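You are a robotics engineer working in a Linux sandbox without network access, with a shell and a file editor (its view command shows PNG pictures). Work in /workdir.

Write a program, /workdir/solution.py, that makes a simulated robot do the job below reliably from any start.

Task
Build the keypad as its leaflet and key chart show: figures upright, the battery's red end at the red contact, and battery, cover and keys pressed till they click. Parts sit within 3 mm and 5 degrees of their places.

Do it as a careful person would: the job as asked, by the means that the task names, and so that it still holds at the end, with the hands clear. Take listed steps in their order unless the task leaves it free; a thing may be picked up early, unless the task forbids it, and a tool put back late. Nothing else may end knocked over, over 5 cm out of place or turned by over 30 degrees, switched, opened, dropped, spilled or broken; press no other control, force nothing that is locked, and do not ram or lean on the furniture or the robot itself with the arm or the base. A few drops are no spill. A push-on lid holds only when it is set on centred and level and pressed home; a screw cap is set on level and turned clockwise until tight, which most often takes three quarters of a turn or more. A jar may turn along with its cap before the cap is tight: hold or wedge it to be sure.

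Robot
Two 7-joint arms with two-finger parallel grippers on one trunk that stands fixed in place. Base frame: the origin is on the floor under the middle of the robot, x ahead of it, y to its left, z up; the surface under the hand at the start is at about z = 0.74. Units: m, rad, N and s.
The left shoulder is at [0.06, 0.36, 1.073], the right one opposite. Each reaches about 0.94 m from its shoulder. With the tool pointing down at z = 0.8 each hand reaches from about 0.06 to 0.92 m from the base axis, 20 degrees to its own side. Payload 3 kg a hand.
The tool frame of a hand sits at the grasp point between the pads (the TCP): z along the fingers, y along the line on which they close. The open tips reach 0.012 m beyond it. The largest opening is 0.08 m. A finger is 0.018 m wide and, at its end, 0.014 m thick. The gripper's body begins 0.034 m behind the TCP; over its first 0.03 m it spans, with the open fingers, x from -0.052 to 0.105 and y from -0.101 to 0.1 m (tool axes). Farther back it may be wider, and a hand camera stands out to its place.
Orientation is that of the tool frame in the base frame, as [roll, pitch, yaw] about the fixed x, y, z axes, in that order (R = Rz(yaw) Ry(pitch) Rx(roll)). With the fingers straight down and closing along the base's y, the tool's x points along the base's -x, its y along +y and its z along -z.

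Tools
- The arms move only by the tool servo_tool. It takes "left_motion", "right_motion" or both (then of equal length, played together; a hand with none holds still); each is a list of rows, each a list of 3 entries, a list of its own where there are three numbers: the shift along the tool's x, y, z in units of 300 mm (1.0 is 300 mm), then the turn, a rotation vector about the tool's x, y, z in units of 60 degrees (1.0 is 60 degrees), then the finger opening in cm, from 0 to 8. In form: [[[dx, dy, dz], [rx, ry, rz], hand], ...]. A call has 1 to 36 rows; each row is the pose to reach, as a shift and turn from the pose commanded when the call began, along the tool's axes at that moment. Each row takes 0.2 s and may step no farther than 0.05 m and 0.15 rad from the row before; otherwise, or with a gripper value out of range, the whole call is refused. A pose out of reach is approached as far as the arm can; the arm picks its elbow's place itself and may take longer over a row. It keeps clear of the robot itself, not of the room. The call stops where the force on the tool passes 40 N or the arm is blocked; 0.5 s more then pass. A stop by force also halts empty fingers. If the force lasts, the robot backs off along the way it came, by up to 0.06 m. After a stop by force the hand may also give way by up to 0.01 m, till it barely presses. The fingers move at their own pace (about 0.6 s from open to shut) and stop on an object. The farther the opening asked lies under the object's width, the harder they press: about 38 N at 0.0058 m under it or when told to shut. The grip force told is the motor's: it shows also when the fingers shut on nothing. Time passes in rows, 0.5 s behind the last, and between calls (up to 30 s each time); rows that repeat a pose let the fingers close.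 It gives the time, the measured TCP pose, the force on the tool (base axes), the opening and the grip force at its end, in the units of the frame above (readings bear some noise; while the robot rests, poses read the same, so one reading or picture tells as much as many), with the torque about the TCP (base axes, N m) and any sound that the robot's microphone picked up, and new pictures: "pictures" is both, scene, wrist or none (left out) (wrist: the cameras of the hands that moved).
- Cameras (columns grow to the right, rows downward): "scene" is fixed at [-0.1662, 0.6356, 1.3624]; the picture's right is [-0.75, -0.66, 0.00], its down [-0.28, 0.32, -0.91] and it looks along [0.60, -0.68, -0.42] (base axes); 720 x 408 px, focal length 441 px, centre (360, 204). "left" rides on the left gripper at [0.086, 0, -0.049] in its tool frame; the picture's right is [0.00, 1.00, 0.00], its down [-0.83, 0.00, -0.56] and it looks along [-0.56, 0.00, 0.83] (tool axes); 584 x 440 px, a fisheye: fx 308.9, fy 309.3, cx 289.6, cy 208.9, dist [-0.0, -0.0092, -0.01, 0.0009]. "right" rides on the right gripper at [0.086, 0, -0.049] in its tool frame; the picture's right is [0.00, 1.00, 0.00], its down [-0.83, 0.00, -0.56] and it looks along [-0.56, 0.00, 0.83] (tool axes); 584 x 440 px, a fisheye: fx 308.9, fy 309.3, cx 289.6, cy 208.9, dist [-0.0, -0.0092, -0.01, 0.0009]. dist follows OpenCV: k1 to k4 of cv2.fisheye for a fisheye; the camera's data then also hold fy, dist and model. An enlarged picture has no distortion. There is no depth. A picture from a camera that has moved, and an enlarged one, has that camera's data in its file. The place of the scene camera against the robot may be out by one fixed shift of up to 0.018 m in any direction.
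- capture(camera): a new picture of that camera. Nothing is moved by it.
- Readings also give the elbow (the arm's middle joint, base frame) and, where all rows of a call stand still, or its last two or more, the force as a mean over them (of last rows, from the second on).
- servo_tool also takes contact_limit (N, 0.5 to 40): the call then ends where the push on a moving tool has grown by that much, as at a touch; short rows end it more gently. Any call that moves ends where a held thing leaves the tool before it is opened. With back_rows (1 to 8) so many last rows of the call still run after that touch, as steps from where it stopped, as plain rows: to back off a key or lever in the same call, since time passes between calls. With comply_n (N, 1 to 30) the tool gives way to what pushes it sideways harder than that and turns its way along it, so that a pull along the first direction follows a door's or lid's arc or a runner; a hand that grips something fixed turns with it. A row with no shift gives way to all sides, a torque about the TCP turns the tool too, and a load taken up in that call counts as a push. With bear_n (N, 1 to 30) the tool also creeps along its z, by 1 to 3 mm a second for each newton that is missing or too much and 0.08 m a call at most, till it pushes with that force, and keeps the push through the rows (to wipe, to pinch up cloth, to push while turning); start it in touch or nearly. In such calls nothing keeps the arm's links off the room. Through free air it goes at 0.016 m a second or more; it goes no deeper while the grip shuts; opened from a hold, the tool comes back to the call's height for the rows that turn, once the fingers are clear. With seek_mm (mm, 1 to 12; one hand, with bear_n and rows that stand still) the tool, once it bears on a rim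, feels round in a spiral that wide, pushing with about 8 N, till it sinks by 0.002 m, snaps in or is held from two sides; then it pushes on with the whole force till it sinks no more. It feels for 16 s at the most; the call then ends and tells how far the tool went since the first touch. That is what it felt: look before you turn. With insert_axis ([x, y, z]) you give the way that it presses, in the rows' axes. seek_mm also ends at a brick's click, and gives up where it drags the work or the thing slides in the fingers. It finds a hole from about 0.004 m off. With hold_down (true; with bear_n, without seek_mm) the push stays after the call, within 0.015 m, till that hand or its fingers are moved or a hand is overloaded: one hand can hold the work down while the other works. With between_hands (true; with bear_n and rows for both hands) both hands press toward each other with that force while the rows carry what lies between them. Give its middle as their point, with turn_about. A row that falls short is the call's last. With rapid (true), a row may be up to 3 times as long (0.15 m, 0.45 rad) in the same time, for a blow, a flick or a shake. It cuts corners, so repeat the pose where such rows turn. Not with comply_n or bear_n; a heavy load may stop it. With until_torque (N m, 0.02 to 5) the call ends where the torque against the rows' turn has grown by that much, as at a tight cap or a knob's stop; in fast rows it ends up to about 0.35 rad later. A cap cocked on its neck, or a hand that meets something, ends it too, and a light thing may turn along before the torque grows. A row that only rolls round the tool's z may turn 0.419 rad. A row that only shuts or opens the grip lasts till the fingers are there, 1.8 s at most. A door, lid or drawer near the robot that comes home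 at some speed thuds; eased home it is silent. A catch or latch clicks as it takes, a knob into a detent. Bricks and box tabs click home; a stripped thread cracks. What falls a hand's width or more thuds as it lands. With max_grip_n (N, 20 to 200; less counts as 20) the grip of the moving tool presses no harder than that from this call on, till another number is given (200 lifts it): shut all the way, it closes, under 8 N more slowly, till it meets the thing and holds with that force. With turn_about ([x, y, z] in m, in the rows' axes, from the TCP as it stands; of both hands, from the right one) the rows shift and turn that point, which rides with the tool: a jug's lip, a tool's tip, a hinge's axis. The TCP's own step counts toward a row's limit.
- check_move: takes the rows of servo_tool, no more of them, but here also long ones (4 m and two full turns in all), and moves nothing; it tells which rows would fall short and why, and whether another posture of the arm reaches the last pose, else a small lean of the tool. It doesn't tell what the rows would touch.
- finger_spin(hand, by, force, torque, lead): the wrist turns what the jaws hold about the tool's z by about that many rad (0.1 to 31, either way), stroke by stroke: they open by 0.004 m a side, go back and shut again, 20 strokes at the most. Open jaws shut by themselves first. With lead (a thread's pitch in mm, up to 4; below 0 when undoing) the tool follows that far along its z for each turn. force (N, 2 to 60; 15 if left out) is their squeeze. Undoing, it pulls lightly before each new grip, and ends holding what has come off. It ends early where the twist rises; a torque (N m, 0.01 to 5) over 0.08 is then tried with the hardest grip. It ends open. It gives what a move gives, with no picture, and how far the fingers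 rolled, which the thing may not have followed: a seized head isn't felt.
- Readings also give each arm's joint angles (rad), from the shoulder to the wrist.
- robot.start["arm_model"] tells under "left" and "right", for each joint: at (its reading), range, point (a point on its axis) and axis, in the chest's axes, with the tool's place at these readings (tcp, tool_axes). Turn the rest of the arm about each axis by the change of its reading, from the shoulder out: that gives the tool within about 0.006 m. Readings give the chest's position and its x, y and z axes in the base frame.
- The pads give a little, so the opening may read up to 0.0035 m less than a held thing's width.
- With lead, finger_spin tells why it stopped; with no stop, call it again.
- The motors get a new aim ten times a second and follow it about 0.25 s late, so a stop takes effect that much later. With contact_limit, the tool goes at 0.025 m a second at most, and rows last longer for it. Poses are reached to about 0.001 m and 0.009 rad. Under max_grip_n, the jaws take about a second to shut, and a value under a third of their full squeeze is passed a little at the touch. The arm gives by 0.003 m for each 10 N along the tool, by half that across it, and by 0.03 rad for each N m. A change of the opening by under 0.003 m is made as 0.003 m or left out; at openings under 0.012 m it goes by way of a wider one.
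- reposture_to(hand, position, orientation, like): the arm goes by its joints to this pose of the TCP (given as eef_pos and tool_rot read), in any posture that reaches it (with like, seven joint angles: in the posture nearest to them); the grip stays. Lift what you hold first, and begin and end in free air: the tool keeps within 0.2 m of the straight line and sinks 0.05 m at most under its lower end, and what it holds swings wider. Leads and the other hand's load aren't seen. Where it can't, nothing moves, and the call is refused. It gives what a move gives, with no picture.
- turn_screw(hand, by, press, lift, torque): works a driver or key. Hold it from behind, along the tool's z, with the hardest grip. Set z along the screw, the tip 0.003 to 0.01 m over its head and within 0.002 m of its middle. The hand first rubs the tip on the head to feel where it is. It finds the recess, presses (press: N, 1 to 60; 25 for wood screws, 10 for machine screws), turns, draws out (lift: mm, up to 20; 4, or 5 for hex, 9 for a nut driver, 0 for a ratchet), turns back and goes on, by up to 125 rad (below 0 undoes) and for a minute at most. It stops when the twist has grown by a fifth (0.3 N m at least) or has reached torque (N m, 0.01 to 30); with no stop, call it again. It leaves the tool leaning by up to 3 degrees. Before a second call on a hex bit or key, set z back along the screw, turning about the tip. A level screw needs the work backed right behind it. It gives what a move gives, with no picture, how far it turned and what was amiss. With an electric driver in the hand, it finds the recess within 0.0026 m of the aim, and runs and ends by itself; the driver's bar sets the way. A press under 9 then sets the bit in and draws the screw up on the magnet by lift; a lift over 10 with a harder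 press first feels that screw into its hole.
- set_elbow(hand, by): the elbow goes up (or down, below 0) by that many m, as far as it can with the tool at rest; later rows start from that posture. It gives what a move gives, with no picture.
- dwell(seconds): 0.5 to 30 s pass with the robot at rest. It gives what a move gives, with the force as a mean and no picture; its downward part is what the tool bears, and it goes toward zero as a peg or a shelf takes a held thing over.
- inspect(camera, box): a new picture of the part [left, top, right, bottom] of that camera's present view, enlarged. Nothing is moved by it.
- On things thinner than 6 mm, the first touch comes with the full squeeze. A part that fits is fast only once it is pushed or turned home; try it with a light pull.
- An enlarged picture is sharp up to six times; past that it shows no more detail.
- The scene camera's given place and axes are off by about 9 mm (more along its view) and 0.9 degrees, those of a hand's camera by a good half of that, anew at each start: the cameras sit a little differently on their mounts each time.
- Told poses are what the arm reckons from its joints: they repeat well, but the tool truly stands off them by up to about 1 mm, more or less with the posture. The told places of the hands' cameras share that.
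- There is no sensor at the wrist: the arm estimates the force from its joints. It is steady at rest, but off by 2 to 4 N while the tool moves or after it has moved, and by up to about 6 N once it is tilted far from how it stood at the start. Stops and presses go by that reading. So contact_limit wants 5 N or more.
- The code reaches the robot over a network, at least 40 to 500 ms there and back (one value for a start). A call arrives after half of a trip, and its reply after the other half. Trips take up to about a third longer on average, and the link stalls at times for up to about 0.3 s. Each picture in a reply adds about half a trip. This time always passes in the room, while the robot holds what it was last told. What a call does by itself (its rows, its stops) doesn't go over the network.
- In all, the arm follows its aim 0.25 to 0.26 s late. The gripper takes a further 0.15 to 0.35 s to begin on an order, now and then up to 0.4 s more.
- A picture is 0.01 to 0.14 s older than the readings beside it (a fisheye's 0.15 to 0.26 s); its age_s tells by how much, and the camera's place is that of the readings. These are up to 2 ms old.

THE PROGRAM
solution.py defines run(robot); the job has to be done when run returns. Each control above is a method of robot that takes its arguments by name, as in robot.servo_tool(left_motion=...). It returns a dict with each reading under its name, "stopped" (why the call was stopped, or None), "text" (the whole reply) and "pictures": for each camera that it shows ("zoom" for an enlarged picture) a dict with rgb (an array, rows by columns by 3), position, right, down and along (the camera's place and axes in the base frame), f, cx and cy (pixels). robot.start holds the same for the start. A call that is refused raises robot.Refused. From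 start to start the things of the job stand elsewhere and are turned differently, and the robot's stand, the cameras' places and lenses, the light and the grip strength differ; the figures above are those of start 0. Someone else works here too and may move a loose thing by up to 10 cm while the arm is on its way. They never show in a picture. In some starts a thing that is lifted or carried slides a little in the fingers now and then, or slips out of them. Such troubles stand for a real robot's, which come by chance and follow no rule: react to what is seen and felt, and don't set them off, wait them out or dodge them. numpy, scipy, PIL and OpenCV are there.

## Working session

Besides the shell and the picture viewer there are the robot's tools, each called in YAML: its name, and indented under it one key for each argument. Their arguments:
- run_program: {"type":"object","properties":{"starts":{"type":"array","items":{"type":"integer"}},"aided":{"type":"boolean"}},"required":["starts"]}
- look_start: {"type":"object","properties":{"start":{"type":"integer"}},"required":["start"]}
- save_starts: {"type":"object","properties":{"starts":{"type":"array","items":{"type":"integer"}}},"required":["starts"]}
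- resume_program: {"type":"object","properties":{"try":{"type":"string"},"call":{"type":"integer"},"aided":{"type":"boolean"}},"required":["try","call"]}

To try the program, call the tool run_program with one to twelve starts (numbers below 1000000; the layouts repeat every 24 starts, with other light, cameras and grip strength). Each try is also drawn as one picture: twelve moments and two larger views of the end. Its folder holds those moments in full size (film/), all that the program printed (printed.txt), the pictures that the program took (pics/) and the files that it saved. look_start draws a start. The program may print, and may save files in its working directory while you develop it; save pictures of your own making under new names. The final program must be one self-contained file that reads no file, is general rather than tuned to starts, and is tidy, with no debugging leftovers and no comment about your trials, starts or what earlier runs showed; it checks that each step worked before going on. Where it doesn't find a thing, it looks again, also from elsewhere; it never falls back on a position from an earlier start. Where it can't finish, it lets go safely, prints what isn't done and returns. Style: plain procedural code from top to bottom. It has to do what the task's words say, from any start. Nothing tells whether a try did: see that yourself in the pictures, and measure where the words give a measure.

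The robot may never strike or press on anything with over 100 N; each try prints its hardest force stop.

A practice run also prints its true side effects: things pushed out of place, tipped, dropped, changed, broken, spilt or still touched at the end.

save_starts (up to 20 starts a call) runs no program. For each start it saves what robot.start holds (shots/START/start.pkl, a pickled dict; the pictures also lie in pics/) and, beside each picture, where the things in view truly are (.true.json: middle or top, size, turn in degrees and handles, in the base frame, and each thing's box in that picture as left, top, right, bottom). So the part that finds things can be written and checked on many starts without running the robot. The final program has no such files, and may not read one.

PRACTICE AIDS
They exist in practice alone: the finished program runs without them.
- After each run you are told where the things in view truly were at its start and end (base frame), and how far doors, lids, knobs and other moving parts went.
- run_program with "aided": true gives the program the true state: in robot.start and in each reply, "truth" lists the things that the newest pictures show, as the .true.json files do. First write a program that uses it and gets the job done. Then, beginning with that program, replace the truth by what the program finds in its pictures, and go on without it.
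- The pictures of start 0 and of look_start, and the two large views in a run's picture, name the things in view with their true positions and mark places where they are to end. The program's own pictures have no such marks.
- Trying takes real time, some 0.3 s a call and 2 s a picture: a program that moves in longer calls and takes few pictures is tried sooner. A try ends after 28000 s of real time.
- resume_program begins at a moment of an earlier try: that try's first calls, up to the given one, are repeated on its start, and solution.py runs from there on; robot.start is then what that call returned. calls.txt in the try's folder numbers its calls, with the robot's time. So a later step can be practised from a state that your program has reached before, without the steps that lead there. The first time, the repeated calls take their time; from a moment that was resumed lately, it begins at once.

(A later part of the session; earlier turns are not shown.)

```bash
cd /workdir; cat src/p4*.py
```

```text
# ---------------------------------------------------------------------------- finding the parts

# Colours relative to the mat's: log green, log red over green, log blue over green.
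COLOURS = dict(mat=(-0.1, 0, 0), board=(-0.15, -0.57, -0.35), slate=(-0.5, 0.23, 0.19), cream=(0.45, 0.3, 0),
               white=(0.45, 0.29, 0.095), pink=(0, 0.68, 0.16), mint=(0.4, -0.13, -0.06), red=(-0.55, 1.25, 0),
               tan=(0.1, 0.8, -0.55), blue=(-0.1, -0.35, 0.7))
CELL = 2
GRID = np.dstack(np.meshgrid(MAP[0] + np.arange(0, MAP[2], CELL), MAP[1] + np.arange(0, MAP[3], CELL), indexing='ij'))


def tones(view):
    logs = np.log(cv2.GaussianBlur(view['rgb'].astype(np.float32), (0, 0), 1) + 2)
    return np.dstack([logs[..., 1], logs[..., 0] - logs[..., 1], logs[..., 2] - logs[..., 1]])


def coloured(view, *colours):
    """The pixels that are of one of these colours."""
    if 'colours' not in view:
        relative = (tones(view) - tint[view['hand']]).astype(np.float32)
        view['colours'] = np.argmin([norm((relative - tone) * (0.2, 1, 1), axis=2) for tone in COLOURS.values()], axis=0)
    return np.isin(view['colours'], [list(COLOURS).index(colour) for colour in colours])


def covered(view, things):
    """The pixels that these things take up."""
    mask, blend = np.zeros(view['rgb'].shape[:2], np.uint8), np.linspace(0, 0.5, 6)[:, None, None, None]
    for pose, boxes in things:
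        for box in boxes:
            ends = carry(inv(camera(view)) @ pose, corners(box))
            points = (ends * blend + ends[:, None] * (1 - blend)).reshape(-1, 3)
            if points[:, 2].max() > 10:
                cv2.fillConvexPoly(mask, cv2.convexHull(np.int32(pixels(view, points[points[:, 2] > 10]))), 1)
    return cv2.dilate(mask, disc(3)) > 0


def flatten(view, image, z):
    """An image of the view laid out on the plan at this height; zero where the view does not reach."""
    lens = np.float32(inv(camera(view)) @ shift(z=z))
    places = np.float32(pixels(view, np.float32(GRID) @ lens[:3, :2].T + lens[:3, 3]))
    return cv2.remap(np.float32(image), places, None, cv2.INTER_LINEAR)


def share(views, masks, z):
    """For each cell of the plan, the share of the views onto it in which it lies in the mask."""
    hits = sum(flatten(view, mask & view['open'], z) for view, mask in zip(views, masks))
    return hits / np.maximum(sum(flatten(view, view['open'], z) for view in views), 2)


def leave_out(views, names, more=()):
    """Marks in each view what neither the hands, nor these parts, nor any more things take up."""
    for view in views:
        view['open'] = ~covered(view, [*view['hands'], *more, *[(where[name], SHAPES[kind(name)]['boxes']) for name in names]])


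def survey(swing):
    """Wide views of the bench from both hands."""
    views = []
    for hand in HANDS:
        jaws[hand], target = 80, np.array([740, 200 * SIDE[hand], bench['level']])
        for yaw in (1.3, 0, -1.5, -2.8):
            look_from([hand], target, 420, (yaw + swing) * SIDE[hand])
            views.append(zoom(hand, carry(shift(*target), corners((-400, 400, -400, 400, 0, 0)))))
        if hand not in tint:
            learn_camera(hand, views[-4:])
    return views


def learn_camera(hand, views):
    """A first measure of the camera's mount, from the fingers, and the mat's colour as this camera shows it."""
    guesses = [shift(*step) for step in product((0, -5, 5, -10, 10, -15, 15), repeat=3)]
    still = [dict(view, tool=np.eye(4), hands=[(shift(z=-500), np.zeros((1, 6)))]) for view in views]
    pose, _ = best_fit(still, finger_shape(views[0]['opening']), guesses, np.repeat([20, 0.002], 3), list(where))
    mount[hand] = inv(pose) @ mount[hand]
    middle = (abs(GRID - (720, 0)) < (150, 250)).all(axis=2)
    samples = np.vstack([flatten(view, tones(view), bench['level'])[middle] for view in views])
    samples = samples[samples[:, 0] > 2]
    tone = np.median(samples[samples[:, 1] < np.median(samples[:, 1])], axis=0)
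    for _ in range(3):
        tone = np.median(samples[norm((samples - tone)[:, 1:], axis=1) < 0.08], axis=0)
    tint[hand] = tone


def rough_pose(views, name):
    """Where a big part is, as the best rectangle of its colours; of the case only the walls count. Its ends may be mixed up."""
    colours, rests, face = dict(case=(['cream', 'white'], [0], 22), board=(['board'], [6], 2), cover=(['slate'], [0, 30], 9))[name]
    if name == 'cover' and name in built:
        colours, rests = ['slate', 'cream', 'white', 'pink', 'mint'], [30]
    around, best = 2 * CELL * np.dstack(np.mgrid[-30:31, -30:31]), (-np.inf, None)
    in_view = np.uint8((abs(GRID[::2, ::2] - (720, 0)) < (230, 500)).all(axis=2))
    for rest in rests:
        plan = share(views, [coloured(view, *colours) for view in views], bench['level'] + rest + face)
        plan = cv2.resize(plan, None, fx=0.5, fy=0.5, interpolation=cv2.INTER_AREA)
        for yaw in np.arange(-18, 18) * PI / 36:
            outside = (abs(around @ turn(z=yaw)[:2, :2]) - SHAPES[name]['bounds'][1:4:2]).max(axis=2)
            inner, rim = (outside < 0) & (outside > (-10 if name == 'case' else -99)), (outside > 4) & (outside < 20)
            _, score, _, (j, i) = cv2.minMaxLoc(cv2.filter2D(plan, -1, inner / inner.sum() - rim / rim.sum()), in_view)
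            if score > best[0]:
                best = score, shift(*GRID[2 * i, 2 * j] + 1, bench['level'] + rest) @ turn(z=yaw)
    return best[1]


def map_bench(views):
    """Outlines the mat, and gives heights to all that is not a known part: the leaning cards behind, the heaps beside."""
    level = bench['level']
    leave_out(views, where)
    labels, _ = ndimage.label(share(views, [coloured(view, 'mat') for view in views], level) > 0.6)
    sizes = np.bincount(labels.ravel())
    middle, size, angle = cv2.minAreaRect(np.float32(GRID[(labels > 0) & (sizes[labels] > 1000)]))
    pose = shift(*middle, level) @ turn(z=np.radians(angle))
    bench['mat'] = pose, np.array([[-size[0] / 2, size[0] / 2, -size[1] / 2, size[1] / 2, -1, 0]])
    on_mat = (abs((GRID - middle) @ pose[:2, :2]) < np.array(size) / 2).all(axis=2)
    x, outside = GRID[..., 0], CELL * ndimage.distance_transform_edt(~on_mat)
    front, behind = x < x[on_mat].min(), x > x[on_mat].max() - 10
    other = np.where(on_mat, share(views, [~coloured(view, 'mat') for view in views], level + 1) - 0.1,
                     share(views, [~coloured(view, 'cream', 'mat') for view in views], level - 2)) * ~front
    wide = cv2.morphologyEx(np.uint8((other > 0.45) | behind), cv2.MORPH_OPEN, disc(32 / CELL))
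    foot = np.percentile(x[wide.argmax(axis=0), 0][on_mat.any(axis=0)], 30)
    beside = (cv2.dilate(np.maximum.accumulate(wide), disc(25 / CELL)) > 0) & (outside > 9)
    depth = CELL * ndimage.distance_transform_edt(beside)
    heights = np.select([beside, ndimage.binary_opening(other > 0.7, np.ones((2, 2)))],
                        [np.clip(35 + 0.8 * depth, 42, 110), 4], -level)
    heights = np.where(x > foot - 4, np.maximum(heights, np.minimum(10 + 1.8 * (x - foot), 300)), heights)
    bench['clutter'] = np.kron(level + heights, np.ones((CELL, CELL))).astype(np.float32)
    bench['zone'] = (heights < 10) & (outside < 120) & ~front


def blots(views, masks, z, zone, least):
    """The places in a zone of the plan where the masks show key-sized blots at this height, the clearest first."""
    plan = share(views, masks, z)
    plan = cv2.GaussianBlur(plan, (0, 0), 5 / CELL) - cv2.GaussianBlur(plan, (0, 0), 14 / CELL)
    tops = (plan > least) & (plan == cv2.dilate(plan, disc(8 / CELL))) & zone
    return [np.r_[place, z] for place in GRID[tops][np.argsort(-plan[tops])]]


def find_spots(views):
    """Where keys and the battery's red end may lie: on the mat, beside it (keys show by their shading), or on a big part."""
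    leave_out(views, [name for name in where if name in built or name in BIG])
    pose, box = bench['mat']
    masks, red = [], [coloured(view, 'red') for view in views]
    for view in views:
        shade, light = np.uint8(40 * tones(view)[..., 0]), coloured(view, 'cream', 'white')
        beside = (cv2.erode(np.uint8(light), disc(3)) > 0) & ~covered(view, [(pose, box + (-2, 2, -2, 2, -9, 0))])
        marked = np.uint8(beside & (cv2.absdiff(shade, cv2.medianBlur(shade, 31)) > 3))
        masks.append(coloured(view, 'pink', 'mint') | light & covered(view, [(pose, box + (8, -8, 8, -8, 0, 0))])
                     | (cv2.morphologyEx(marked, cv2.MORPH_CLOSE, disc(5)) > 0))
    keys = blots(views, masks, bench['level'] + 7.4, bench['zone'], 0.12)[:28]
    reds = blots(views, red, bench['level'] + 7, bench['zone'], 0.1)
    layers = [('cover', 22, [])]
    if 'cover' not in built:
        walls, display = (where['case'], SHAPES['case']['boxes'][1:]), (where['board'], SHAPES['board']['boxes'][1:2])
        layers += [('board', 9, [walls, display]), ('board', 28, [walls])]
    for name, rise, pale in layers:
        leave_out(views, [key for key in built if key in KEYS], pale)
        z, zone = where[name][2, 3] + rise, within(name, where[name], GRID, 0)
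        reds += blots(views, red, z, zone, 0.1)
        for colours, least in ((('cream', 'pink', 'mint'), 0.3), (('cream', 'white', 'pink', 'mint'), 0.45)):
            spots = blots(views, [coloured(view, *colours) for view in views], z, zone, least)
            keys = keys + spots if rise > 23 else spots + keys     # the display's pale top gives false spots
    return keys, reds


def read_figure(views, pose):
    """The figure on a key, the key's pose by it, and how well it matches."""
    x, y = 0.65 * np.mgrid[11.5:-12:-1, 11.5:-12:-1]
    best = (0, None, pose)
    for view, flip in product(views, [np.eye(4), turn(x=PI), turn(y=PI), turn(z=PI)]):
        if unit(carry(inv(pose @ flip), camera(view)[:3, 3]))[2] < 0.3:
            continue
        places = pixels(view, carry(inv(camera(view)) @ pose @ flip, np.dstack([x, y, 7.37 + 0 * x])))
        face = sample(blurred(view, 1), places).mean(axis=2)
        ink = cv2.GaussianBlur(cv2.morphologyEx(face, cv2.MORPH_BLACKHAT, disc(3)), (0, 0), 0.6)
        for name, dots in FIGURES.items():
            figure = np.unpackbits(np.frombuffer(bytes.fromhex(dots), np.uint8)).reshape(24, 16)
            figure = cv2.GaussianBlur(np.pad(np.float32(figure), ((0, 0), (4, 4))), (0, 0), 0.7)
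            match = unit(ink.ravel() - ink.mean()) @ unit(figure.ravel() - figure.mean())
            best = max(best, (match, name, pose @ flip), key=lambda option: option[0])
    return best[1:] if best[0] > 0.78 else (None, pose)


def close_view(spot, size, yaw, hands=HANDS):
    hand = look_from(hands, spot, 165, yaw, names=['?'])
    return zoom(hand, carry(shift(*spot), corners((-size, size, -size, size, 0, 0))))


def examine_key(spot):
    """Measures and reads a key near a spot: in one view if it stands upright on the mat, else from all round."""
    form, yaws = SHAPES['key'], np.arange(8) * PI / 8
    views = [close_view(spot, 28, None)]
    pose, _ = best_fit(views, form, scattered(shift(*spot), 4, yaws), KNOWN, ['?'])
    pose, score = best_fit(views, form, [pose], LOOSE, ['?'], reach=7)
    name, pose = read_figure(views, pose)
    if name and score > 0.7 and pose[2, 2] > 0.995 and abs(pose[2, 3] - 7.4 - bench['level']) < 2:
        return name, pose
    sides = [np.eye(4), turn(x=PI / 2), turn(y=PI / 2)]
    guesses = [guess for side in sides for guess in scattered(shift(*spot) @ side, 6, yaws, 2)]
    pose, score = best_fit(views, form, guesses, LOOSE, ['?'])
    if score < 0.4 and spot[2] < bench['level'] + 12:
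        return None, None
    eye, yaw = camera(views[0])[:3, 3], yaw_of(views[0]['hand'], views[0]['tool'])[0]
    places = [eye + (place - eye) * (spot[2] + z - eye[2]) / (place[2] - eye[2])
              for place, heights in ((pose[:3, 3], (-7, -2, 3, 9)), (spot, (-3, 3))) for z in heights]
    attitudes = [turn(z=yaw) @ side for side in sides for yaw in yaws]
    attitudes += [turn(*vector) for vector in Rotation.random(120, random_state=0).as_rotvec()]
    for swing in (2.1, -2.1, 1, -1, 3.1):
        views.append(close_view(spot, 32, yaw + swing, [views[0]['hand']]))
        if len(views) > 2:
            guesses = [shift(*place) @ attitude for place in places for attitude in attitudes] if len(views) < 4 else [pose]
            pose, score = best_fit(views, form, guesses, LOOSE, ['?'])
            name, pose = read_figure(views, pose)
            if name or score < 0.4:
                break
    if not name and pose[2, 2] > 0:
        pose = pose @ turn(x=PI)
    buried = blocked(pose[None, :3, 3], pose[:3, 3], solids([(where[part], SHAPES[part]['cores']) for part in BIG])).any()
    return (name, pose) if name or score > SURE['key'] and not buried else (None, None)


def levelled(pose):
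    """The battery's pose, rolled so that its x is level."""
    across = unit(np.cross(pose[:3, 1], (0, 0, 1)))
    return np.vstack([np.c_[across, pose[:3, 1], np.cross(across, pose[:3, 1]), pose[:3, 3]], (0, 0, 0, 1)])


def red_end_shows(views, pose):
    """Whether the battery is red at the end where this pose has it red, and not at the other."""
    ends = np.array([list(product((-4, -2, 0, 2, 4), (13 * end, 16 * end, 19 * end), (5,))) for end in (-1, 1)])
    red = sum(sample(np.float32(coloured(view, 'red')), pixels(view, carry(inv(camera(view)) @ pose, ends))).mean(axis=1)
              for view in views)
    return red[0] - red[1] > 0.3


def examine_battery(spot):
    """Measures the battery from two sides of its red end."""
    views = [close_view(spot, 55, None)]
    views.append(close_view(spot, 55, yaw_of(views[0]['hand'], views[0]['tool'])[0] + 1.4, [views[0]['hand']]))
    guesses = [shift(*spot) @ turn(z=yaw) @ shift(z=z) @ turn(x=tilt) @ shift(y=16)
               for yaw in np.arange(32) * PI / 16 for z, tilt in ((0, 0), (-8, 0), (-8, 0.2), (3, -0.2))]
    pose, score = best_fit(views, SHAPES['battery'], guesses, LOOSE, ['battery'])
    return levelled(pose) if score > SURE['battery'] and red_end_shows(views, pose) else None


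def locate_big(name):
    """Measures a big part from close by, whichever way round it lies; from two sides if it does not lie flat."""
    hand = look_from(HANDS, where[name][:3, 3], 240, 0, names=list(where))
    views = [zoom(hand, outline(name, 15))]
    yaws = (0,) if name == 'case' and bench['rests'] else (0, PI)     # only the empty case tells its ends apart
    if measure(views[0], name, KNOWN if name == 'case' else LOOSE, scattered(where[name], 5, yaws, 2)):
        return
    if name != 'case' and name not in clicked:
        look_from([hand], where[name][:3, 3], 260, -1.6 * SIDE[hand], names=list(where))
        views.append(zoom(hand, outline(name, 25)))
        tilts = [(0, 0), (0, 0.2), (0, -0.2), (0.25, 0), (-0.25, 0)]
        guesses = [guess for z, tilt in product((0, 10, 20, 30, 38), tilts) for guess in
                   scattered(nudged(where[name], np.r_[0, 0, bench['level'] + z - where[name][2, 3], 0, 0, 0]) @ turn(*tilt), 9, (0, PI))]
        where[name], score = best_fit(views, SHAPES[name], guesses, LOOSE, [name], reach=28)
        if score > SURE[name]:
            return
    raise Trouble(f'the {name} is not to be seen')


def find_big_parts(views):
    """Finds and measures the cover and, unless it lies over them, the case and the board."""
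    names = []
    leave_out(views, [])
    for name in ('cover', 'case', 'board'):
        pose = rough_pose(views, name)
        if name in where and pose[:3, 0] @ where[name][:3, 0] < 0:
            pose = pose @ turn(z=PI)
        if name not in where or not near(where[name], pose, 13, 0.15):
            note_pose(name, pose)
        names.append(name)
        if 'board' in built and norm(where['cover'][:2, 3] - where['case'][:2, 3]) < 70:
            break
    map_bench(views)
    for hand in HANDS:
        if hand not in link['calibrated']:
            calibrate(hand, max(('board', 'cover'), key=lambda name: SIDE[hand] * where[name][1, 3]))
    for name in names:
        if name == 'case':
            bench['level'] = bench['level'] if bench['rests'] else where['cover'][2, 3]
            note_pose(name, fallen(name, where[name])[0])
        locate_big(name)
    bench['rests'] = bench['rests'] or [(where['board'], np.array([(-75, 75, -44, 44, -1, 0)]))]
    if 'board' in names and not on_seat('board', 3):
        del built[1:]


def take_stock(doubtful):
    """Looks over the whole bench and brings all poses up to date; the doubtful part is measured anew in any case."""
    link['surveys'] += 1
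    views = survey(0.35 * ((link['surveys'] % 3) - 1))
    find_big_parts(views)
    map_bench(views)
    keys, reds = find_spots(views)
    last_places = [pose[:2, 3] for pose in where.values()]
    for name in [name for name in where if name not in built and name not in BIG]:
        mark, spots = carry(where[name], (0, -16 * (name == 'battery'), 0)), reds if name == 'battery' else keys
        if name == doubtful or not any(norm(spot[:2] - mark[:2]) < 6 for spot in spots):
            del where[name]
    for spot in reds[:6]:
        if 'battery' not in where and (pose := examine_battery(spot)) is not None:
            where['battery'] = pose
    for spot in sorted(keys, key=lambda spot: all(norm(spot[:2] - place) > 12 for place in last_places)):
        known = [pose[:2, 3] for name, pose in where.items() if kind(name) == 'key']
        if len(known) < len(KEYS) and all(norm(spot[:2] - place[:2]) > 14 for place in known + reds[:1]):
            name, pose = examine_key(spot)
            if pose is not None and all(norm(pose[:2, 3] - place) > 10 for place in known):
                where[name if name and name not in built else f'unread key at {spot}'] = pose
    bench['level'] = np.median([bottom(name, pose) for name, pose in where.items() if name not in built[1:]])
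    map_bench(views)
```

```bash
cd /workdir; cat src/p5*.py
```

```text
# -------------------------------------------------------------------------------- choosing a grip
# A hold tells the hand, the tool's pose in the part's frame as it comes (approach) and once the pads have turned
# the part square to them (grip), the width gripped, the opening to come with, and its cost.

LET_GO = dict(board=1, battery=0, cover=1.5, key=6.8)       # how high over its seat a part may be let go

# The grips to try: the steepest line to close along, the tool's leans, its skews against the part's faces, how far in
# the tips reach, and the clearances: between pad and part, beside the hand and under it, with their cost.
PLAIN = dict(slope=0.42, leans=np.arange(-6, 7) * 0.147, skews=(0,), reaches=(8,),
             clearances=((5, 4, 1.8, 0), (3.5, 2.5, 1.8, 0.6), (2.2, 1, 1.8, 1.5)))
AWKWARD = dict(slope=0.6, leans=np.arange(-30, 31) * 0.03, skews=np.arange(-5, 6) * 0.15, reaches=(8, 2.5),
               clearances=((4, 3, 1.8, 0), (2.5, 1, 1.2, 1), (2.5, 1, -0.7, 2.5)))


def facing(closing, lean):
    """The tool turned to close along this direction, pointing down but for a lean about it."""
    down = unit(closing[2] * closing - (0, 0, 1))
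    pose = np.eye(4)
    pose[:3, :3] = np.c_[np.cross(closing, down), closing, down]
    return pose @ turn(y=lean)


def tip_at(point, attitude):
    """The tool in this attitude with the lowest edge of its fingertips on the point."""
    edge = np.array([-8 * np.clip(20 * attitude[2, 0], -1, 1), 0, TIP])
    return shift(*point - attitude[:3, :3] @ edge) @ attitude


def grips(name, search):
    """Ways to grip a lying part: a cost, the depth of grip, the width gripped, the tool's pose, and the grip."""
    pose, form = where[name], SHAPES[kind(name)]
    for (box, axes, depths, cost), skew in product(form['handles'], search['skews']):
        points, surface = carry(pose, corners(box)), carry(pose, form['skin'])
        middle, half = points.mean(axis=0), np.ptp(corners(box), axis=0)[abs(pose[2, :3]).argmax()] / 2
        squared = shift(*middle) @ turn(z=skew) @ shift(*-middle) @ pose
        for way in (sign * squared[:3, 'xyz'.index(axis)] for axis in axes for sign in (1, -1)):
            if abs(way[2]) > search['slope'] or skew and np.ptp(points @ way) > 35:
                continue
            between = surface[abs((surface - middle) @ np.cross(way, (0, 0, 1))) < 15] if skew else points
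            for lean in search['leans']:
                attitude = facing(way, lean)
                for (rank, depth), reach in product(enumerate(depths), search['reaches']):
                    tip = middle + reach * attitude[:3, 2] * (1, 1, 0) + (0, 0, half - depth + 9 * abs(attitude[2, 0]))
                    goal = shift(*tip - way * ((tip - middle) @ way) - TIP * attitude[:3, 2]) @ attitude
                    extra = abs(lean) + 2 * abs(way[2]) + 0.15 * rank + abs(skew) + (8 - reach) * (0.1 + abs(skew))
                    yield cost + extra, depth, np.ptp(between @ way), goal, inv(squared) @ goal


def holds(name, price=lambda hand, grip, depth: 3 - depth / 4, search=PLAIN):
    """The holds that a hand can take without touching anything, cheapest first, with the price of what follows added."""
    options, chance = [], np.random.default_rng(link['troubles'])
    whims = {hand: min(link['troubles'], 3) * 0.4 * chance.normal(size=(3, 3)) for hand in HANDS}
    for (cost, depth, width, pose, grip), hand in product(grips(name, search), HANDS):
        cost += strain(hand, pose)
        if cost < np.inf:
            cost += price(hand, grip, depth) + 0.2 * (tool(hand)[0, 3] < tool(OTHER[hand])[0, 3])
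            options.append((cost + (whims[hand] * pose[:3, :3]).sum(), hand, pose, grip, width))
    reliefs = {margin: relief(margin, where, low=bottom(name, where[name])) for _, margin, _, _ in search['clearances']}
    tries = sorted(product(options, search['clearances']), key=lambda pair: pair[0][0] + pair[1][3])
    for (cost, hand, pose, grip, width), (gap, margin, room, extra) in tries:
        if cost < np.inf and width + 2 * gap < 80 and headroom(pose, hand_skin(width + 2 * gap), reliefs[margin]) > room:
            yield dict(hand=hand, approach=inv(where[name]) @ pose, grip=grip, width=width, opening=width + 2 * gap,
                       cost=cost + extra)


def room_at_seat(name, grip, width, heights):
    """How much lower than it must the hand could still go when it lets the part go onto its seat."""
    points = np.vstack([hand_skin(width), hand_skin(width + 5)])
    return headroom(shift(z=LET_GO[kind(name)]) @ seat(name) @ grip, points, heights)


def all_but(name):
    return {other: pose for other, pose in where.items() if other != name}


def plan_direct(name):
    """A hold with which a hand can take the part straight to its seat and leave a view of it, or None."""
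    def price(hand, grip, depth):
        pose = seat(name) @ grip
        eye = (pose @ mount[hand])[2, 3] - pose[2, 3]
        if depth < 4 or (pose[1, 2] * SIDE[hand] > 0.2 if name in BIG else eye < 5):
            return np.inf
        return strain(hand, pose) + (0 if name in BIG else max(0, 40 - eye) / 25)

    if kind(name) == 'key' and where[name][2, 2] < 0.98:
        return None
    heights = relief(2, all_but(name))
    return next((hold for hold in holds(name, price) if room_at_seat(name, hold['grip'], hold['width'], heights) > 0.9), None)


def at_its_turn(name, question):
    """The answer to a question about a part, supposing the parts before it were home."""
    now = dict(where)
    for earlier in PARTS[:PARTS.index(name)]:
        where[earlier] = seat(earlier)
    answer = question(name)
    where.clear()
    where.update(now)
    return answer


def free_places(name):
    """Places on the mat with room for the part.

    The best are in reach of both hands, have room for the fingers too, and spare the part a way across the keypad.
    """
    ground = relief(0, all_but(name), low=0)[::CELL, ::CELL]
    room = CELL * ndimage.distance_transform_edt(abs(ground - bench['level']) < 2)[::8, ::8]
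    spare, places = room - SHAPES[kind(name)]['bounds'][1:4:2].min(), GRID[::8, ::8]
    across = within('case', where['case'], np.linspace(lying()[name][:2, 3], places, 20), 8).any(axis=0)
    cost = norm(places - (650, 0), axis=2) / 150 - np.minimum(spare, 50) / 15 + 1.5 * across
    return places[spare > 10][np.argsort(cost[spare > 10])[:60]]


def plan_aside(name, options):
    """Of these holds, one to put the part down with, as upright as may be, and the tool's pose for that; or None."""
    turns = []
    for hold, lean in product(options, np.arange(-18, 19) * 0.05):
        part = facing(np.array([0, 1.0, 0]), lean) @ inv(hold['grip'])
        rest, angle = fallen(name, part)
        part = shift(*-part[:2, 3], bench['level'] + 1 - bottom(name, part)) @ part
        if angle < (0.6 if kind(name) == 'key' else 0.2):
            if carry(part @ hold['grip'], hand_skin(hold['opening']))[:, 2].min() > bench['level'] + 2:
                turns.append((hold['cost'] + 6 * (1 - rest[2, 2]) + 3 * angle, hold, part))
    heights, places, before, checks = relief(5, all_but(name)), free_places(name), where.get(name), 0
    for _, hold, part in sorted(turns, key=lambda option: option[0])[:60]:
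        for place, yaw in product(places, sorted(np.arange(-6, 6) * PI / 6, key=abs)):
            goal = shift(*place) @ turn(z=yaw) @ part
            pose = goal @ hold['grip']
            if (strain(hold['hand'], pose) < 0.5 and headroom(goal, SHAPES[kind(name)]['skin'], heights) > 0
                    and headroom(pose, hand_skin(hold['opening']), heights) > 1.8):
                if before is None or name not in PARTS or fallen(name, goal)[0][2, 2] < 0.9 or checks > 25:
                    return hold, pose
                where[name], checks = fallen(name, goal)[0], checks + 1
                direct, where[name] = at_its_turn(name, plan_direct), before
                if direct:
                    return hold, pose
    return None


def plan_press(name, point):
    """A hand and a pose with its shut fingertips on this point of a part."""
    options, heights = [], relief(2, where)
    for hand, yaw, lean in product(HANDS, np.arange(4) * PI / 2, PLAIN['leans']):
        pose = tip_at(carry(where[name], point), facing((seat(name) @ turn(z=yaw))[:3, 1], lean))
        swing = abs(yaw_of(hand, pose)[0] - yaw_of(hand, tool(hand))[0])
        cost = 3 * abs(lean) + strain(hand, pose) + 0.1 * swing + 0.5 * (tool(hand)[0, 3] < tool(OTHER[hand])[0, 3])
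        if cost < np.inf and headroom(pose, hand_skin(0), heights) > -3:
            options.append((cost, hand, pose))
    if not options:
        raise Trouble(f'no hand can press on {name}')
    return min(options, key=lambda option: option[0])[1:]
```

```bash
cd /workdir; cat src/p6*.py
```

```text
# ------------------------------------------------------------------------------ handling the parts

AIM_FROM = dict(board=14, battery=14, cover=10, key=13)      # how high over its seat a part is lined up
PRESS_ON = dict(battery=[(0, 0, 7)], cover=[(-7, 0, 20), (24, 0, 20), (-38, 0, 20)], key=[(0, 0, 7.4)])


def look_again(hand, name):
    """Measures a lying part from where the hand is, and makes sure that it is that part, that way round."""
    view = zoom(hand, outline(name, 9))
    found = measure(view, name, KNOWN)
    if found and name == 'battery':
        where[name] = levelled(where[name])
        found = red_end_shows([view], where[name])
    if found and name in KEYS:
        figure, where[name] = read_figure([view], where[name])
        found = figure in (name, None)
    if not found:
        del where[name]
        raise Trouble(f'{name} does not lie as it did')


def pick(name, hold):
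    """Takes the part up. Tells False, with nothing touched, if it lies otherwise than the hold was planned for."""
    hand, planned = hold['hand'], where[name]
    jaws[hand] = hold['opening']
    park(OTHER[hand])
    travel(hand, hover(hand, planned @ hold['approach']))
    look_again(hand, name)
    if not near(planned, where[name], 3, 0.1):
        return False
    goal = where[name] @ hold['approach']
    settle(hand, hover(hand, goal))
    if feel(hand, goal, step=8):
        settle(hand, goal)
    if not near(tool(hand), goal, 2.5, 0.03):
        raise Trouble(f'the fingers met something on their way to {name}')
    set_jaws(hand, 0)
    if not 9 < opening(hand) < hold['width'] + 4:
        set_jaws(hand, hold['opening'])
        raise Trouble(f'the fingers did not shut on {name}')
    held[hand] = name, hold['grip'] @ inv(goal) @ tool(hand)
    del where[name]
    lift(hand)
    return True


def let_go(hand, width):
    name = held[hand][0]
    where[name] = lying()[name]
    del held[hand]
    set_jaws(hand, width)
    lift(hand)


def put_down(hand, goal, width):
    """Sets the hand's load on the mat and measures it there."""
    name = held[hand][0]
    travel(hand, hover(hand, goal))
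    feel(hand, goal, step=8)
    let_go(hand, width)
    where[name] = fallen(name, where[name])[0]
    if kind(name) == 'key':
        figure, pose = examine_key(where.pop(name)[:3, 3])
        if pose is None:
            raise Trouble(f'{name} is not where it was put down')
        where[figure or name] = pose


def set_aside(name):
    """Moves a part to where it is easier to take, turning it toward upright; or, if it is hemmed in, a neighbour."""
    apart = {other: norm(where[other][:2, 3] - where[name][:2, 3]) for other in where if other not in built}
    for other, search in product(sorted(apart, key=apart.get)[:4], (PLAIN, AWKWARD)):
        if apart[other] > 130 or other in BIG and search is AWKWARD:
            continue
        plan = plan_aside(other, list(islice(holds(other, search=search), 150)))
        if plan:
            hold, goal = plan
            if pick(other, hold):
                put_down(hold['hand'], goal, hold['opening'])
            return
    raise Trouble(f'no way to grip {name}')


def seek(name):
    """For a part that has not been found: turns over a key whose figure could not be read, or else has a new search made."""
    unread = [other for other in where if other not in PARTS + BIG]
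    if not unread or name not in KEYS:
        raise Trouble(f'{name} has not been found')
    set_aside(unread[0])


def bring_out(name):
    """Tells True if a key lies where the finished keypad will not shut it in, and else takes a step toward that."""
    if name not in where:
        seek(name)
    elif at_its_turn(name, lambda key: next(holds(key), None)):
        return True
    else:
        set_aside(name)
    return False


def watch(eye, hand, taken):
    """Measures the hand's load, which may have slid from the grip taken, and what it is to sit on, in one picture.

    Gives how far sideways the load is from its seat.
    """
    name, grip = held[hand]
    base, form = SEATS[name][0], dict(SHAPES[kind(name)], edges=MARKS[kind(name)])
    around = outline(base) if name in BIG else carry(seat(name), corners((-45, 45, -45, 45, -8, 0)))
    view, unmoved = zoom(eye, np.vstack([outline(name), around])), tool(hand) @ inv(taken)
    slack, play = (IN_HAND, 1.5) if eye == hand else (8 * IN_HAND, 4)
    pose, score = best_fit([view], form, [unmoved], slack, [name], tool(hand), 12)
    if score < FIRM[kind(name)] or not near(pose, unmoved, play, 0.08):
        slides = product((0, -3, 3, -6, 6), (0, -3, 3, 6), (0, -0.2, 0.2, -0.4, 0.4))
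        guesses = [tool(hand) @ shift(x, 0, z + 8) @ turn(y=y) @ shift(z=-8) @ inv(grip) for x, z, y in slides]
        pose, score = best_fit([view], form, [pose] + guesses, np.maximum(slack, 2 * IN_HAND), [name], tool(hand), 12)
    if score < SURE[kind(name)]:
        raise Trouble(f'{name} is not to be seen in the hand')
    held[hand] = name, inv(levelled(pose) if name == 'battery' else pose) @ tool(hand)
    if not measure(view, base, KNOWN):
        raise Trouble(f'the {base} is not where it was')
    points = corners(form['bounds']) * (1, 1, 0)
    return norm((carry(lying()[name], points) - carry(seat(name), points))[:, :2], axis=1).max()


def line_up(eye, hand, taken, width):
    """Brings the hand's load just over its seat."""
    name = held[hand][0]
    for _ in range(6):
        error = watch(eye, hand, taken)
        goal = shift(z=AIM_FROM[kind(name)]) @ seat(name) @ held[hand][1]
        if strain(hand, goal) == np.inf or room_at_seat(name, held[hand][1], width, relief(1, where)) < -2.5:
            raise Trouble(f'{name} has slid too far in the fingers')
        if error < (1 if name in BIG else 0.6) and abs(goal - tool(hand))[2, 3] < 3:
            return
        if tool(hand)[2, 3] > goal[2, 3] + 3:
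            settle(hand, at_height(goal, tool(hand)[2, 3]))
            if not feel(hand, goal):
                raise Trouble(f'{name} met something over its seat')
        settle(hand, goal)
    if error > 2:
        raise Trouble(f'{name} cannot be lined up')


def place(hand, width):
    """Lowers the hand's load onto its seat and lets go. If it catches, it is tried from another view or a little aside."""
    name, taken = held[hand]
    travel(hand, hover(hand, seat(name) @ taken))
    eye = OTHER[hand] if name in BIG else hand
    for yaw, aside in ((1, 0), (1.9, 0), (0.3, 1), (1.4, -1)):
        if name in BIG:
            jaws[eye] = 80
            look_from([eye], carry(lying()[name], MARKS[name][::7, :3]), 280, yaw * SIDE[hand], names=list(lying()))
        line_up(eye, hand, taken, width)
        room = room_at_seat(name, held[hand][1], width, relief(1, where))
        lowest = -6 if name == 'battery' else max(0.5, LET_GO[kind(name)] - max(0, room - 0.9))
        settle(hand, tool(hand) @ shift(x=aside))
        goal = shift(z=lowest) @ seat(name) @ held[hand][1] @ shift(x=aside)
        feel(hand, goal, 18 if name == 'battery' else 9, step=2)
        if name in clicked or lying()[name][2, 3] - seat(name)[2, 3] < LET_GO[kind(name)] + 1.3:
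            return let_go(hand, width + 5)
        lift(hand)
    raise Trouble(f'{name} does not go onto its seat')


def look_at_seat(name, hand):
    """Measures a part that was let go over its seat, and what it sits on. A small part that has clicked is home."""
    base, where[name] = SEATS[name][0], seat(name)
    if name in BIG:
        hand = look_from([hand], seat(name)[:3, 3], 240, 0, names=list(where))
        view, slack, tilts = zoom(hand, outline(base)), LOOSE, np.vstack([np.zeros(3), np.eye(3), -np.eye(3)]) / 10
    elif name not in clicked:
        view, slack, tilts = zoom(hand, carry(seat(name), corners((-40, 40, -40, 40, -8, 15)))), SEATED, np.zeros((1, 3))
    else:
        return
    found = name == 'cover' or measure(view, base, KNOWN)
    found = found and measure(view, name, slack, [shift(z=z) @ seat(name) @ turn(*tilt) for z in (0, 2, 5, 8) for tilt in tilts])
    if not found or name not in BIG and not on_seat(name, 9):
        del where[name]
        raise Trouble(f'{name} is not to be seen on its seat')


def press(name, point, force):
    """Presses on a part with shut fingers."""
    hand, pose = plan_press(name, point)
    jaws[hand] = 0
    park(OTHER[hand])
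    travel(hand, hover(hand, pose))
    feel(hand, shift(z=-force - 5) @ pose, force, step=3)
    lift(hand)
    look_at_seat(name, hand)


def work_on(name):
    """Takes one step toward getting a part home, and tells whether it is."""
    for earlier in PARTS[:min(3, PARTS.index(name))]:
        if earlier not in built:
            work_on(earlier)
            return False
    link['fitting'] = name
    if name not in clicked and name not in where:
        seek(name)
        return False
    if name not in clicked and not on_seat(name, LET_GO[kind(name)] + 2.2):
        strays = [other for other, pose in all_but(name).items()
                  if other not in (*built, *clicked) and within(name, seat(name), pose[:2, 3], 8)]
        hold = None if strays else plan_direct(name)
        if hold is None:
            set_aside(strays[0] if strays else name)
        if hold is None or not pick(name, hold):
            return False
        place(hold['hand'], hold['width'])
        look_at_seat(name, hold['hand'])
    for force, point in zip((28 if name == 'cover' else 20, 32, 36), 3 * PRESS_ON.get(kind(name), [])):
        if name not in clicked and on_seat(name, 9):
            press(name, point, force)
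    if name in clicked or on_seat(name, 2.2 if name == 'board' else 0.8):
        where[name] = where[name] if name in BIG and name in where else seat(name)
        built.append(name)
    return name in built


def free_hands():
    """Takes the empty hands out of the way and puts down what the others hold."""
    for hand in HANDS[::(-1) ** link['troubles']]:
        if jaws[hand] == 0:
            set_jaws(hand, 0)
        if hand in held and opening(hand) < 9:
            del held[hand]
        if hand not in held and jaws[hand] == 0 and opening(hand) > 3:     # a part that slipped hangs on by some corner
            feel(hand, shift(z=-100) @ tool(hand))
            set_jaws(hand, opening(hand) + 8)
        if hand not in held:
            park(hand)
    for hand, (name, grip) in list(held.items()):
        plan = plan_aside(name, [dict(hand=hand, grip=grip, opening=opening(hand) + 8, cost=0)])
        put_down(hand, plan[1] if plan else shift(z=-150) @ tool(hand), opening(hand) + 8)
        park(hand)


def begin(robot):
    start = robot.start
    link.update(robot=robot, readings=start, lens=start['pictures'], chest=1000 * np.array(start['chest position']),
                fitting=None, surveys=0, calibrated=[], unsure=True)
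    for hand in HANDS:
        picture = start['pictures'][hand]
        lens = shift(*1000 * np.array(picture['position']))
        lens[:3, :3] = Rotation.from_matrix(np.c_[picture['right'], picture['down'], picture['along']]).as_matrix()
        mount[hand], jaws[hand] = inv(tool(hand)) @ lens, 80
    bench.update(level=745, mat=(shift(z=745), np.zeros((1, 6))), rests=[], clutter=np.zeros(MAP[2:], np.float32))
    built.append('case')


def persist(rounds, step, name):
    """Repeats a step until it tells that it is done. After any trouble the bench is looked over anew."""
    link['troubles'] = 0
    for _ in range(rounds):
        try:
            if link['unsure']:
                free_hands()
                take_stock(name)
                link['unsure'] = False
            if step(name):
                return True
        except Trouble as trouble:
            print(f'Looking again: {trouble}.')
            link.update(unsure=True, troubles=link['troubles'] + 1)
    return False


def run(robot):
    begin(robot)
    for name in PARTS:
        for key in KEYS if name == 'cover' else ():
            persist(6, bring_out, key)
        if not persist(14, work_on, name) and name not in KEYS:
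            break
    for _ in range(4):
        try:
            free_hands()
            break
        except Trouble as trouble:
            print(f'While clearing the hands: {trouble}.')
            link['troubles'] += 1
    missing = [name for name in PARTS if name not in built]
    print('Not fitted: ' + ', '.join(missing) if missing else 'The keypad is built.')
```

```bash
cd /workdir; cat dev/hookbase.py dev/hooklog.py dev/hookdrop.py dev/plan2.py dev/mk.sh dev/mkdrop.sh dev/lib.py dev/sv.py; cat dev/t30.py | head -60
```

```text
# ======== dev hook
import pickle, time
np.set_printoptions(precision=2, suppress=True, linewidth=200)
VIEWS = []
_zoom = zoom
def zoom(hand, points):
    v = _zoom(hand, points)
    v['n'] = len(VIEWS); v['fits'] = []
    VIEWS.append({**{k: x for k, x in v.items() if k != 'rgb'}, 'blurred': {}, 'jpg': cv2.imencode('.png', v['rgb'])[1], 'where': dict(lying()), 'built': list(built)})
    return v
def dump(name='views.pkl', **more):
    pickle.dump(dict(views=[{k: (x if k != 'blurred' else {}) for k, x in v.items() if k != 'colours'} for v in VIEWS], mount=mount, where=where, tint=tint, **more), open(name, 'wb'))
TN = {'circuit board':'board','battery cell':'battery','keypad cover':'cover','keypad case':'case'}
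TN.update({w+' key cap':k for w,k in zip('zero one two three four five six seven eight nine clear total'.split(),'0123456789C=')})
def truth_pose(t):
    n = TN[t['name']]; c = 1000 * np.array(t['centre'])
    if n in ('board', 'cover', 'case'): c[2] = 1000 * t['foot_top_z'][0]
    return shift(*c) @ turn(z=np.radians(t['yaw'] + 90))

import sys, traceback
T0 = time.time(); SPENT = {}; NCALL = [0]; TRUTH = {}; DEPTH = [0]
def log(*a): print(f"[{NCALL[0]:4d} {link['readings'].get('time_s', 0):6.0f}s]" + ' ' * DEPTH[0], *a)
_call = call
LAST = [0]; SW = []; COUNT = {}
def swivel(hand):
    W = reaching(hand, tool(hand))[0]; E = 1000 * np.array(link['readings'][hand + '_elbow']) - link['chest'] - (60, 360 * SIDE[hand], 0)
    side = unit(np.cross((0, 0, 1), W)); up = unit(np.cross(W, side))
    return np.degrees(np.arctan2(E @ side, E @ up))
def call(control, **k):
    t = time.time(); r = _call(control, **k); NCALL[0] += 1; COUNT[control] = COUNT.get(control, 0) + 1; SPENT[control] = SPENT.get(control, 0) + time.time() - t
    for t in r.get('truth') or []:
        if t['name'] in TN: TRUTH[TN[t['name']]] = (t, NCALL[0])
    heard = [l for l in r['text'].splitlines() if l.startswith('heard')]
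    dt = r.get('time_s', 0) - LAST[0]; LAST[0] = r.get('time_s', LAST[0])
    if 'left_elbow' in r:
        for h in HANDS:
            if h + '_motion' in k or k.get('hand') == h:
                sw = swivel(h); q = r[h + '_joint angles']; SW.append(abs(sw))
                if abs(sw) > 55 or abs(q[6] + 0.785) > 2.82 or control == 'set_elbow' and abs(sw) > 30 or dt > 16 and 0: log('  ~', control, h, 'swivel', round(sw), np.array(q), tool(h)[:3, 3].round(), 'dt', round(dt))
    for l in r['text'].splitlines():
        if 'short' in l and not r.get('stopped'): log('  ~', l[:200])
    if r.get('stopped') or heard: log('  *', control, (r.get('stopped') or '')[15:75 if 'changed by' in (r.get('stopped') or '') else 220], heard, {h: (tool(h)[:3, 3].round(1).tolist(), round(opening(h), 1)) for h in HANDS if h + '_motion' in k})
    return r
def terr(name, pose):
    if name not in TRUTH or NCALL[0] - TRUTH[name][1] > 1: return ''
    t = TRUTH[name][0]; P = truth_pose(t); o = offset(P, pose)
    return f"err {o[:3].round(1)} {np.degrees(o[3:]).round(1)} tilt {t['tilt']}"
def short(x):
    if isinstance(x, np.ndarray): return f"<{x[:3, 3].round(1)} {np.degrees(turn_of(x)).round(0)}>" if x.shape == (4, 4) else str(x.round(1)) if x.size < 7 else 'arr'
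    if isinstance(x, dict): return f"view{x['n']}" if 'rgb' in x else str({k: short(v) for k, v in x.items() if k != 'approach'}).replace("'", '')
    if isinstance(x, (list, tuple)): return '(' + ', '.join(short(v) for v in x[:4]) + ')'
    if isinstance(x, (float, np.floating)): return f'{x:.2f}'
    return str(x)
def traced(fname, after=None, before=True):
    f = globals()[fname]
    def g(*a, **k):
        if before: log(fname, short(a))
        DEPTH[0] += 1
        try: r = f(*a, **k)
        finally: DEPTH[0] -= 1
        if after: log('=', fname, '' if before else short(a), short(r), after(r, *a))
        return r
    globals()[fname] = g
SC = [0]
_best_fit = best_fit
def best_fit(views, *a, **k):
    r = _best_fit(views, *a, **k); SC.append(round(float(r[1]), 2)); views[0]['fits'].append((a[3], r[0], r[1])); return r
def scores():
    s = SC[1:]; del SC[1:]; return f'sc {s} v{len(VIEWS) - 1}'
for n in ('take_stock', 'pick', 'put_down', 'set_aside', 'place', 'press', 'calibrate'): traced(n)
traced('examine_key', lambda r, *a: scores() + ' ' + (terr(r[0], r[1]) if r[0] else ''), False)
traced('examine_battery', lambda r, *a: scores() + ' ' + (terr('battery', r) if r is not None else ''), False)
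traced('locate_big', lambda r, n: short(where[n]) + scores() + terr(n, where[n]), False)
traced('look_again', lambda r, h, n: short(where[n]) + scores() + terr(n, where[n]), False)
traced('watch', lambda r, e, h, t: str(offset(seat(held[h][0]), lying()[held[h][0]]) * [1, 1, 1, 57.3, 57.3, 57.3]) + scores() + terr(held[h][0], lying()[held[h][0]]), False)
traced('look_at_seat', lambda r, n, h: 'clicked' if n in clicked and n not in BIG else str(offset(seat(n), where[n]) * [1, 1, 1, 57.3, 57.3, 57.3]) + scores() + terr(n, where[n]), False)
_watch = watch
GRIP0 = {}
_place = place
def place(hand, width):
    GRIP0[hand] = held[hand][1]; return _place(hand, width)
def watch(e, h, tk):
    n = held[h][0]
    try: return _watch(e, h, tk)
    finally:
        if n in TRUTH and NCALL[0] - TRUTH[n][1] <= 1:
            t = TRUTH[n][0]; a = (inv(tool(h)) @ truth_pose(t))[:3, 3] - inv(GRIP0[h])[:3, 3]
            VIEWS[-1].update(truth=t, grip0=GRIP0[h], holder=h, holder_tool=tool(h))
            if norm(a) > 2.5 or t['tilt'] > 3 and n != 'battery': log('   SLID', n, a, 'tilt', t['tilt'], 'open', round(opening(h), 1), 'seen', inv(held[h][1])[:3, 3] - inv(GRIP0[h])[:3, 3])
_persist = persist
class Stop(BaseException): pass
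TROUBLES = [0]
_Tinit = Trouble.__init__
def _init(self, *a):
    _Tinit(self, *a); TROUBLES[0] += 1; log('!!', *a, scores())
Trouble.__init__ = _init
_free = free_hands
def free_hands():
    if TROUBLES[0] > MAXT: raise Stop()
    _free()
_run = run
def run(robot):
    import io, contextlib
    buf = io.StringIO()
    try:
        with contextlib.redirect_stdout(buf): _run(robot)
    except Stop: print('stopped by hook')
    except Exception: print(traceback.format_exc()[-1500:])
    finally:
        open('log.txt', 'w').write(buf.getvalue()); dump(bench=bench, built=built)
        print('\n'.join(l[:170] for l in buf.getvalue().splitlines() if '!!' in l or 'SLID' in l or not l.startswith('[') and not l.startswith('Looking'))[-1200:])
        print('built', len(built), 'real', round(time.time() - T0), 'views', len(VIEWS), {k[:5]: (COUNT[k], round(v)) for k, v in SPENT.items()}, 'swivel', round(max(SW or [0])), 'cpu', round(time.process_time()))
_crowding = crowding
def crowding(hand, poses):
    r = _crowding(hand, poses)
    if r and len(poses) > 1: log('  ~ crowded way', hand, r, len(poses))
    return r

# ======== drop experiment
DROP = dict(rng=None, plan=None)
def drop_now(hand):
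    name = held[hand][0]; p = lying()[name][:3, 3]
    del held[hand]
    call('servo_tool', **{hand + '_motion': [[[0, 0, 0], [0, 0, 0], min(8, opening(hand) / 10 + 1.0)]]})
    call('servo_tool', **{hand + '_motion': [[[0, 0, 0], [0, 0, 0], 0]]})
    raise Trouble(f'{name} DROPPED at {p.round()} case {where["case"][:2, 3].round()}')
_move = move
def move(hand, *poses, step=42, rest=0, **options):
    if hand in held and len(poses) > 1 and DROP['plan'].get(held[hand][0]):
        f = DROP['plan'][held[hand][0]].pop()
        path = sweep(hand, [tool(hand), *poses], 5)
        d = np.array([norm(p[:2, 3] - path[-1][:2, 3]) for p in path])
        k = int(np.argmax(d <= f)) if f > 1 else int(f * (len(path) - 1))
        _move(hand, *path[:k + 1][::-6][::-1], step=step)
        drop_now(hand)
    return _move(hand, *poses, step=step, rest=rest, **options)
_bring_out = bring_out
def bring_out(name):
    if name in DROP['into'] and name in where:
        base = DROP['into'].pop(name); hold = next(holds(name), None)
        if hold and pick(name, hold):
            hand = hold['hand']; r = DROP['rng']
            p = carry(where[base], (r.uniform(-70, 70), r.uniform(-40, 40), 40))
            for yaw in r.uniform(-PI, PI, 30):
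                goal = shift(*p) @ turn(z=yaw) @ held[hand][1]
                if strain(hand, goal) < 0.3: break
            travel(hand, hover(hand, goal)); drop_now(hand)
    return _bring_out(name)
_begin = begin
def begin(robot):
    _begin(robot)
    r = DROP['rng'] = np.random.default_rng(int(abs(robot.start['left_eef_pos'][0] * 1e4 + robot.start['right_eef_pos'][1] * 1e5)) + SEED)
    DROP['plan'], DROP['into'] = plan_drops(r)
    log('!! plan', DROP['plan'], DROP['into'])
SEED = 2
def plan_drops(r):
    return {'board': [r.uniform(2, 120)], 'battery': [r.uniform(2, 60)], 'cover': [r.uniform(2, 120)]}, {}
_work_on = work_on
def work_on(name):
    if name == '8': raise Stop()
    return _work_on(name)
#!/bin/bash
cd /workdir; cat src/p*.py dev/hookbase.py dev/hooklog.py > solution.py; echo "MAXT = ${1:-2}" >> solution.py; python3 -c "import ast;ast.parse(open('solution.py').read())" && echo ok
#!/bin/bash
# mkdrop.sh MAXT planfile
cd /workdir; cat src/p*.py dev/hookbase.py dev/hooklog.py dev/hookdrop.py $2 > solution.py; echo "MAXT = ${1:-2}" >> solution.py; python3 -c "import ast;ast.parse(open('solution.py').read())" && echo ok
import sys, pickle, glob, time
src = ''.join(open(f).read() for f in sorted(glob.glob('/workdir/src/p*.py')))
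exec(src)
def load(path):
    D = pickle.load(open(path, 'rb'))
    mount.update(D['mount'])
    for v in D['views']:
        if 'jpg' in v: v['rgb'] = cv2.imdecode(v.pop('jpg'), 1)
    return D
def montage(images, cols, out, scale=1.0, rot=True):
    ims = [cv2.resize(np.ascontiguousarray(i[::-1, ::-1] if rot else i), None, fx=scale, fy=scale, interpolation=cv2.INTER_AREA) for i in images]
    h = max(i.shape[0] for i in ims); w = max(i.shape[1] for i in ims)
    rows = (len(ims) + cols - 1) // cols
    M = np.zeros((rows * h, cols * w, 3), np.uint8)
    for k, i in enumerate(ims):
        M[k // cols * h:k // cols * h + i.shape[0], k % cols * w:k % cols * w + i.shape[1]] = i
    cv2.imwrite(out, M[..., ::-1])
def overlay(view, form, pose, img=None, col=(255, 0, 0), screens=None, reach=1):
    img = view['rgb'].copy() if img is None else img
    pts, planes, w = trace(view, form, pose, reach, screens)
    if len(pts):
        px = pixels(view, carry(inv(camera(view)) @ pose, pts))
        for p in px:
            cv2.circle(img, (int(round(p[0] * 8)), int(round(p[1] * 8))), 8, col, -1, cv2.LINE_AA, 3)
    return img
import json
TN = {'circuit board':'board','battery cell':'battery','keypad cover':'cover','keypad case':'case'}
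TN.update({w+' key cap':k for w,k in zip('zero one two three four five six seven eight nine clear total'.split(),'0123456789C=')})
def truth_of(s):
    T = {}
    for f in glob.glob(f'/workdir/shots/{s}/pics/*.true.json'):
        j = json.load(open(f))
        for t in (j if isinstance(j, list) else j['things']): T[t['name']] = t
    return T
def truth_pose(t):
    n = TN[t['name']]; c = 1000 * np.array(t['centre'])
    if n in ('board', 'cover', 'case'): c[2] = 1000 * t['foot_top_z'][0]
    return shift(*c) @ turn(z=np.radians(t['yaw'] + 90))
def truth_where(s):
    W = {TN[n]: truth_pose(t) for n, t in truth_of(s).items() if n in TN}
    W['case'] = shift(W['board'][0, 3] - 76, W['board'][1, 3] - 170, 749)
    return W
# show views with their fits: sv.py run v v v ...
exec(open('/workdir/dev/lib.py').read())
run = glob.glob(f'/workdir/runs/{sys.argv[1]}*')[0]
D = load(run + '/views.pkl'); ims = []
for n in map(int, sys.argv[2:]):
    v = D['views'][n]; img = v['rgb'].copy()
    for k, (names, pose, sc) in enumerate(v.get('fits', [])):
        overlay(v, SHAPES[kind(names[0])], pose, img, [(255,0,0),(0,0,255),(255,255,0),(255,0,255)][k % 4])
    img = np.ascontiguousarray(img[::-1, ::-1]); cv2.putText(img, str(n), (5, 20), 0, 0.6, (255,255,0), 2); ims.append(img)
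montage(ims, min(3, len(ims)), '/workdir/dev/m.png', 1, rot=False)
# replay multi-view key examinations
exec(open('/workdir/dev/lib.py').read())
import re
link['chest'] = np.array([0, 0, 1073.])
for r in sys.argv[1:]:
    run = glob.glob(f'/workdir/runs/{r}*')[0]; D = load(run + '/views.pkl'); bench.update(D['bench'])
    for l in open(run + '/log.txt'):
        m = re.search(r'examine_key \(\[([^\]]*)\]\) \((\S+), .*sc \[([^\]]*)\] v(\d+)', l)
        if not m: continue
        spot = np.array(m.group(1).split(), float); sc = m.group(3).split(','); last = int(m.group(4))
        if len(sc) < 4 or m.group(2) == 'None' and spot[2] < 760 and '<' not in l: continue
        vs = iter(D['views'][last - len(sc) + 2:last + 1] + [D['views'][last]] * 5)
        v0 = D['views'][last]; where.clear(); where.update(v0['where']); built[:] = v0['built']
        close_view = lambda *a: next(vs)
        t = time.time(); name, pose = examine_key(spot)
        print(r, spot, 'was', m.group(2), sc[3], 'now', name, None if pose is None else (pose[:3, 3].round(1), pose[2, 2].round(2)), round(time.time() - t), flush=True)
```

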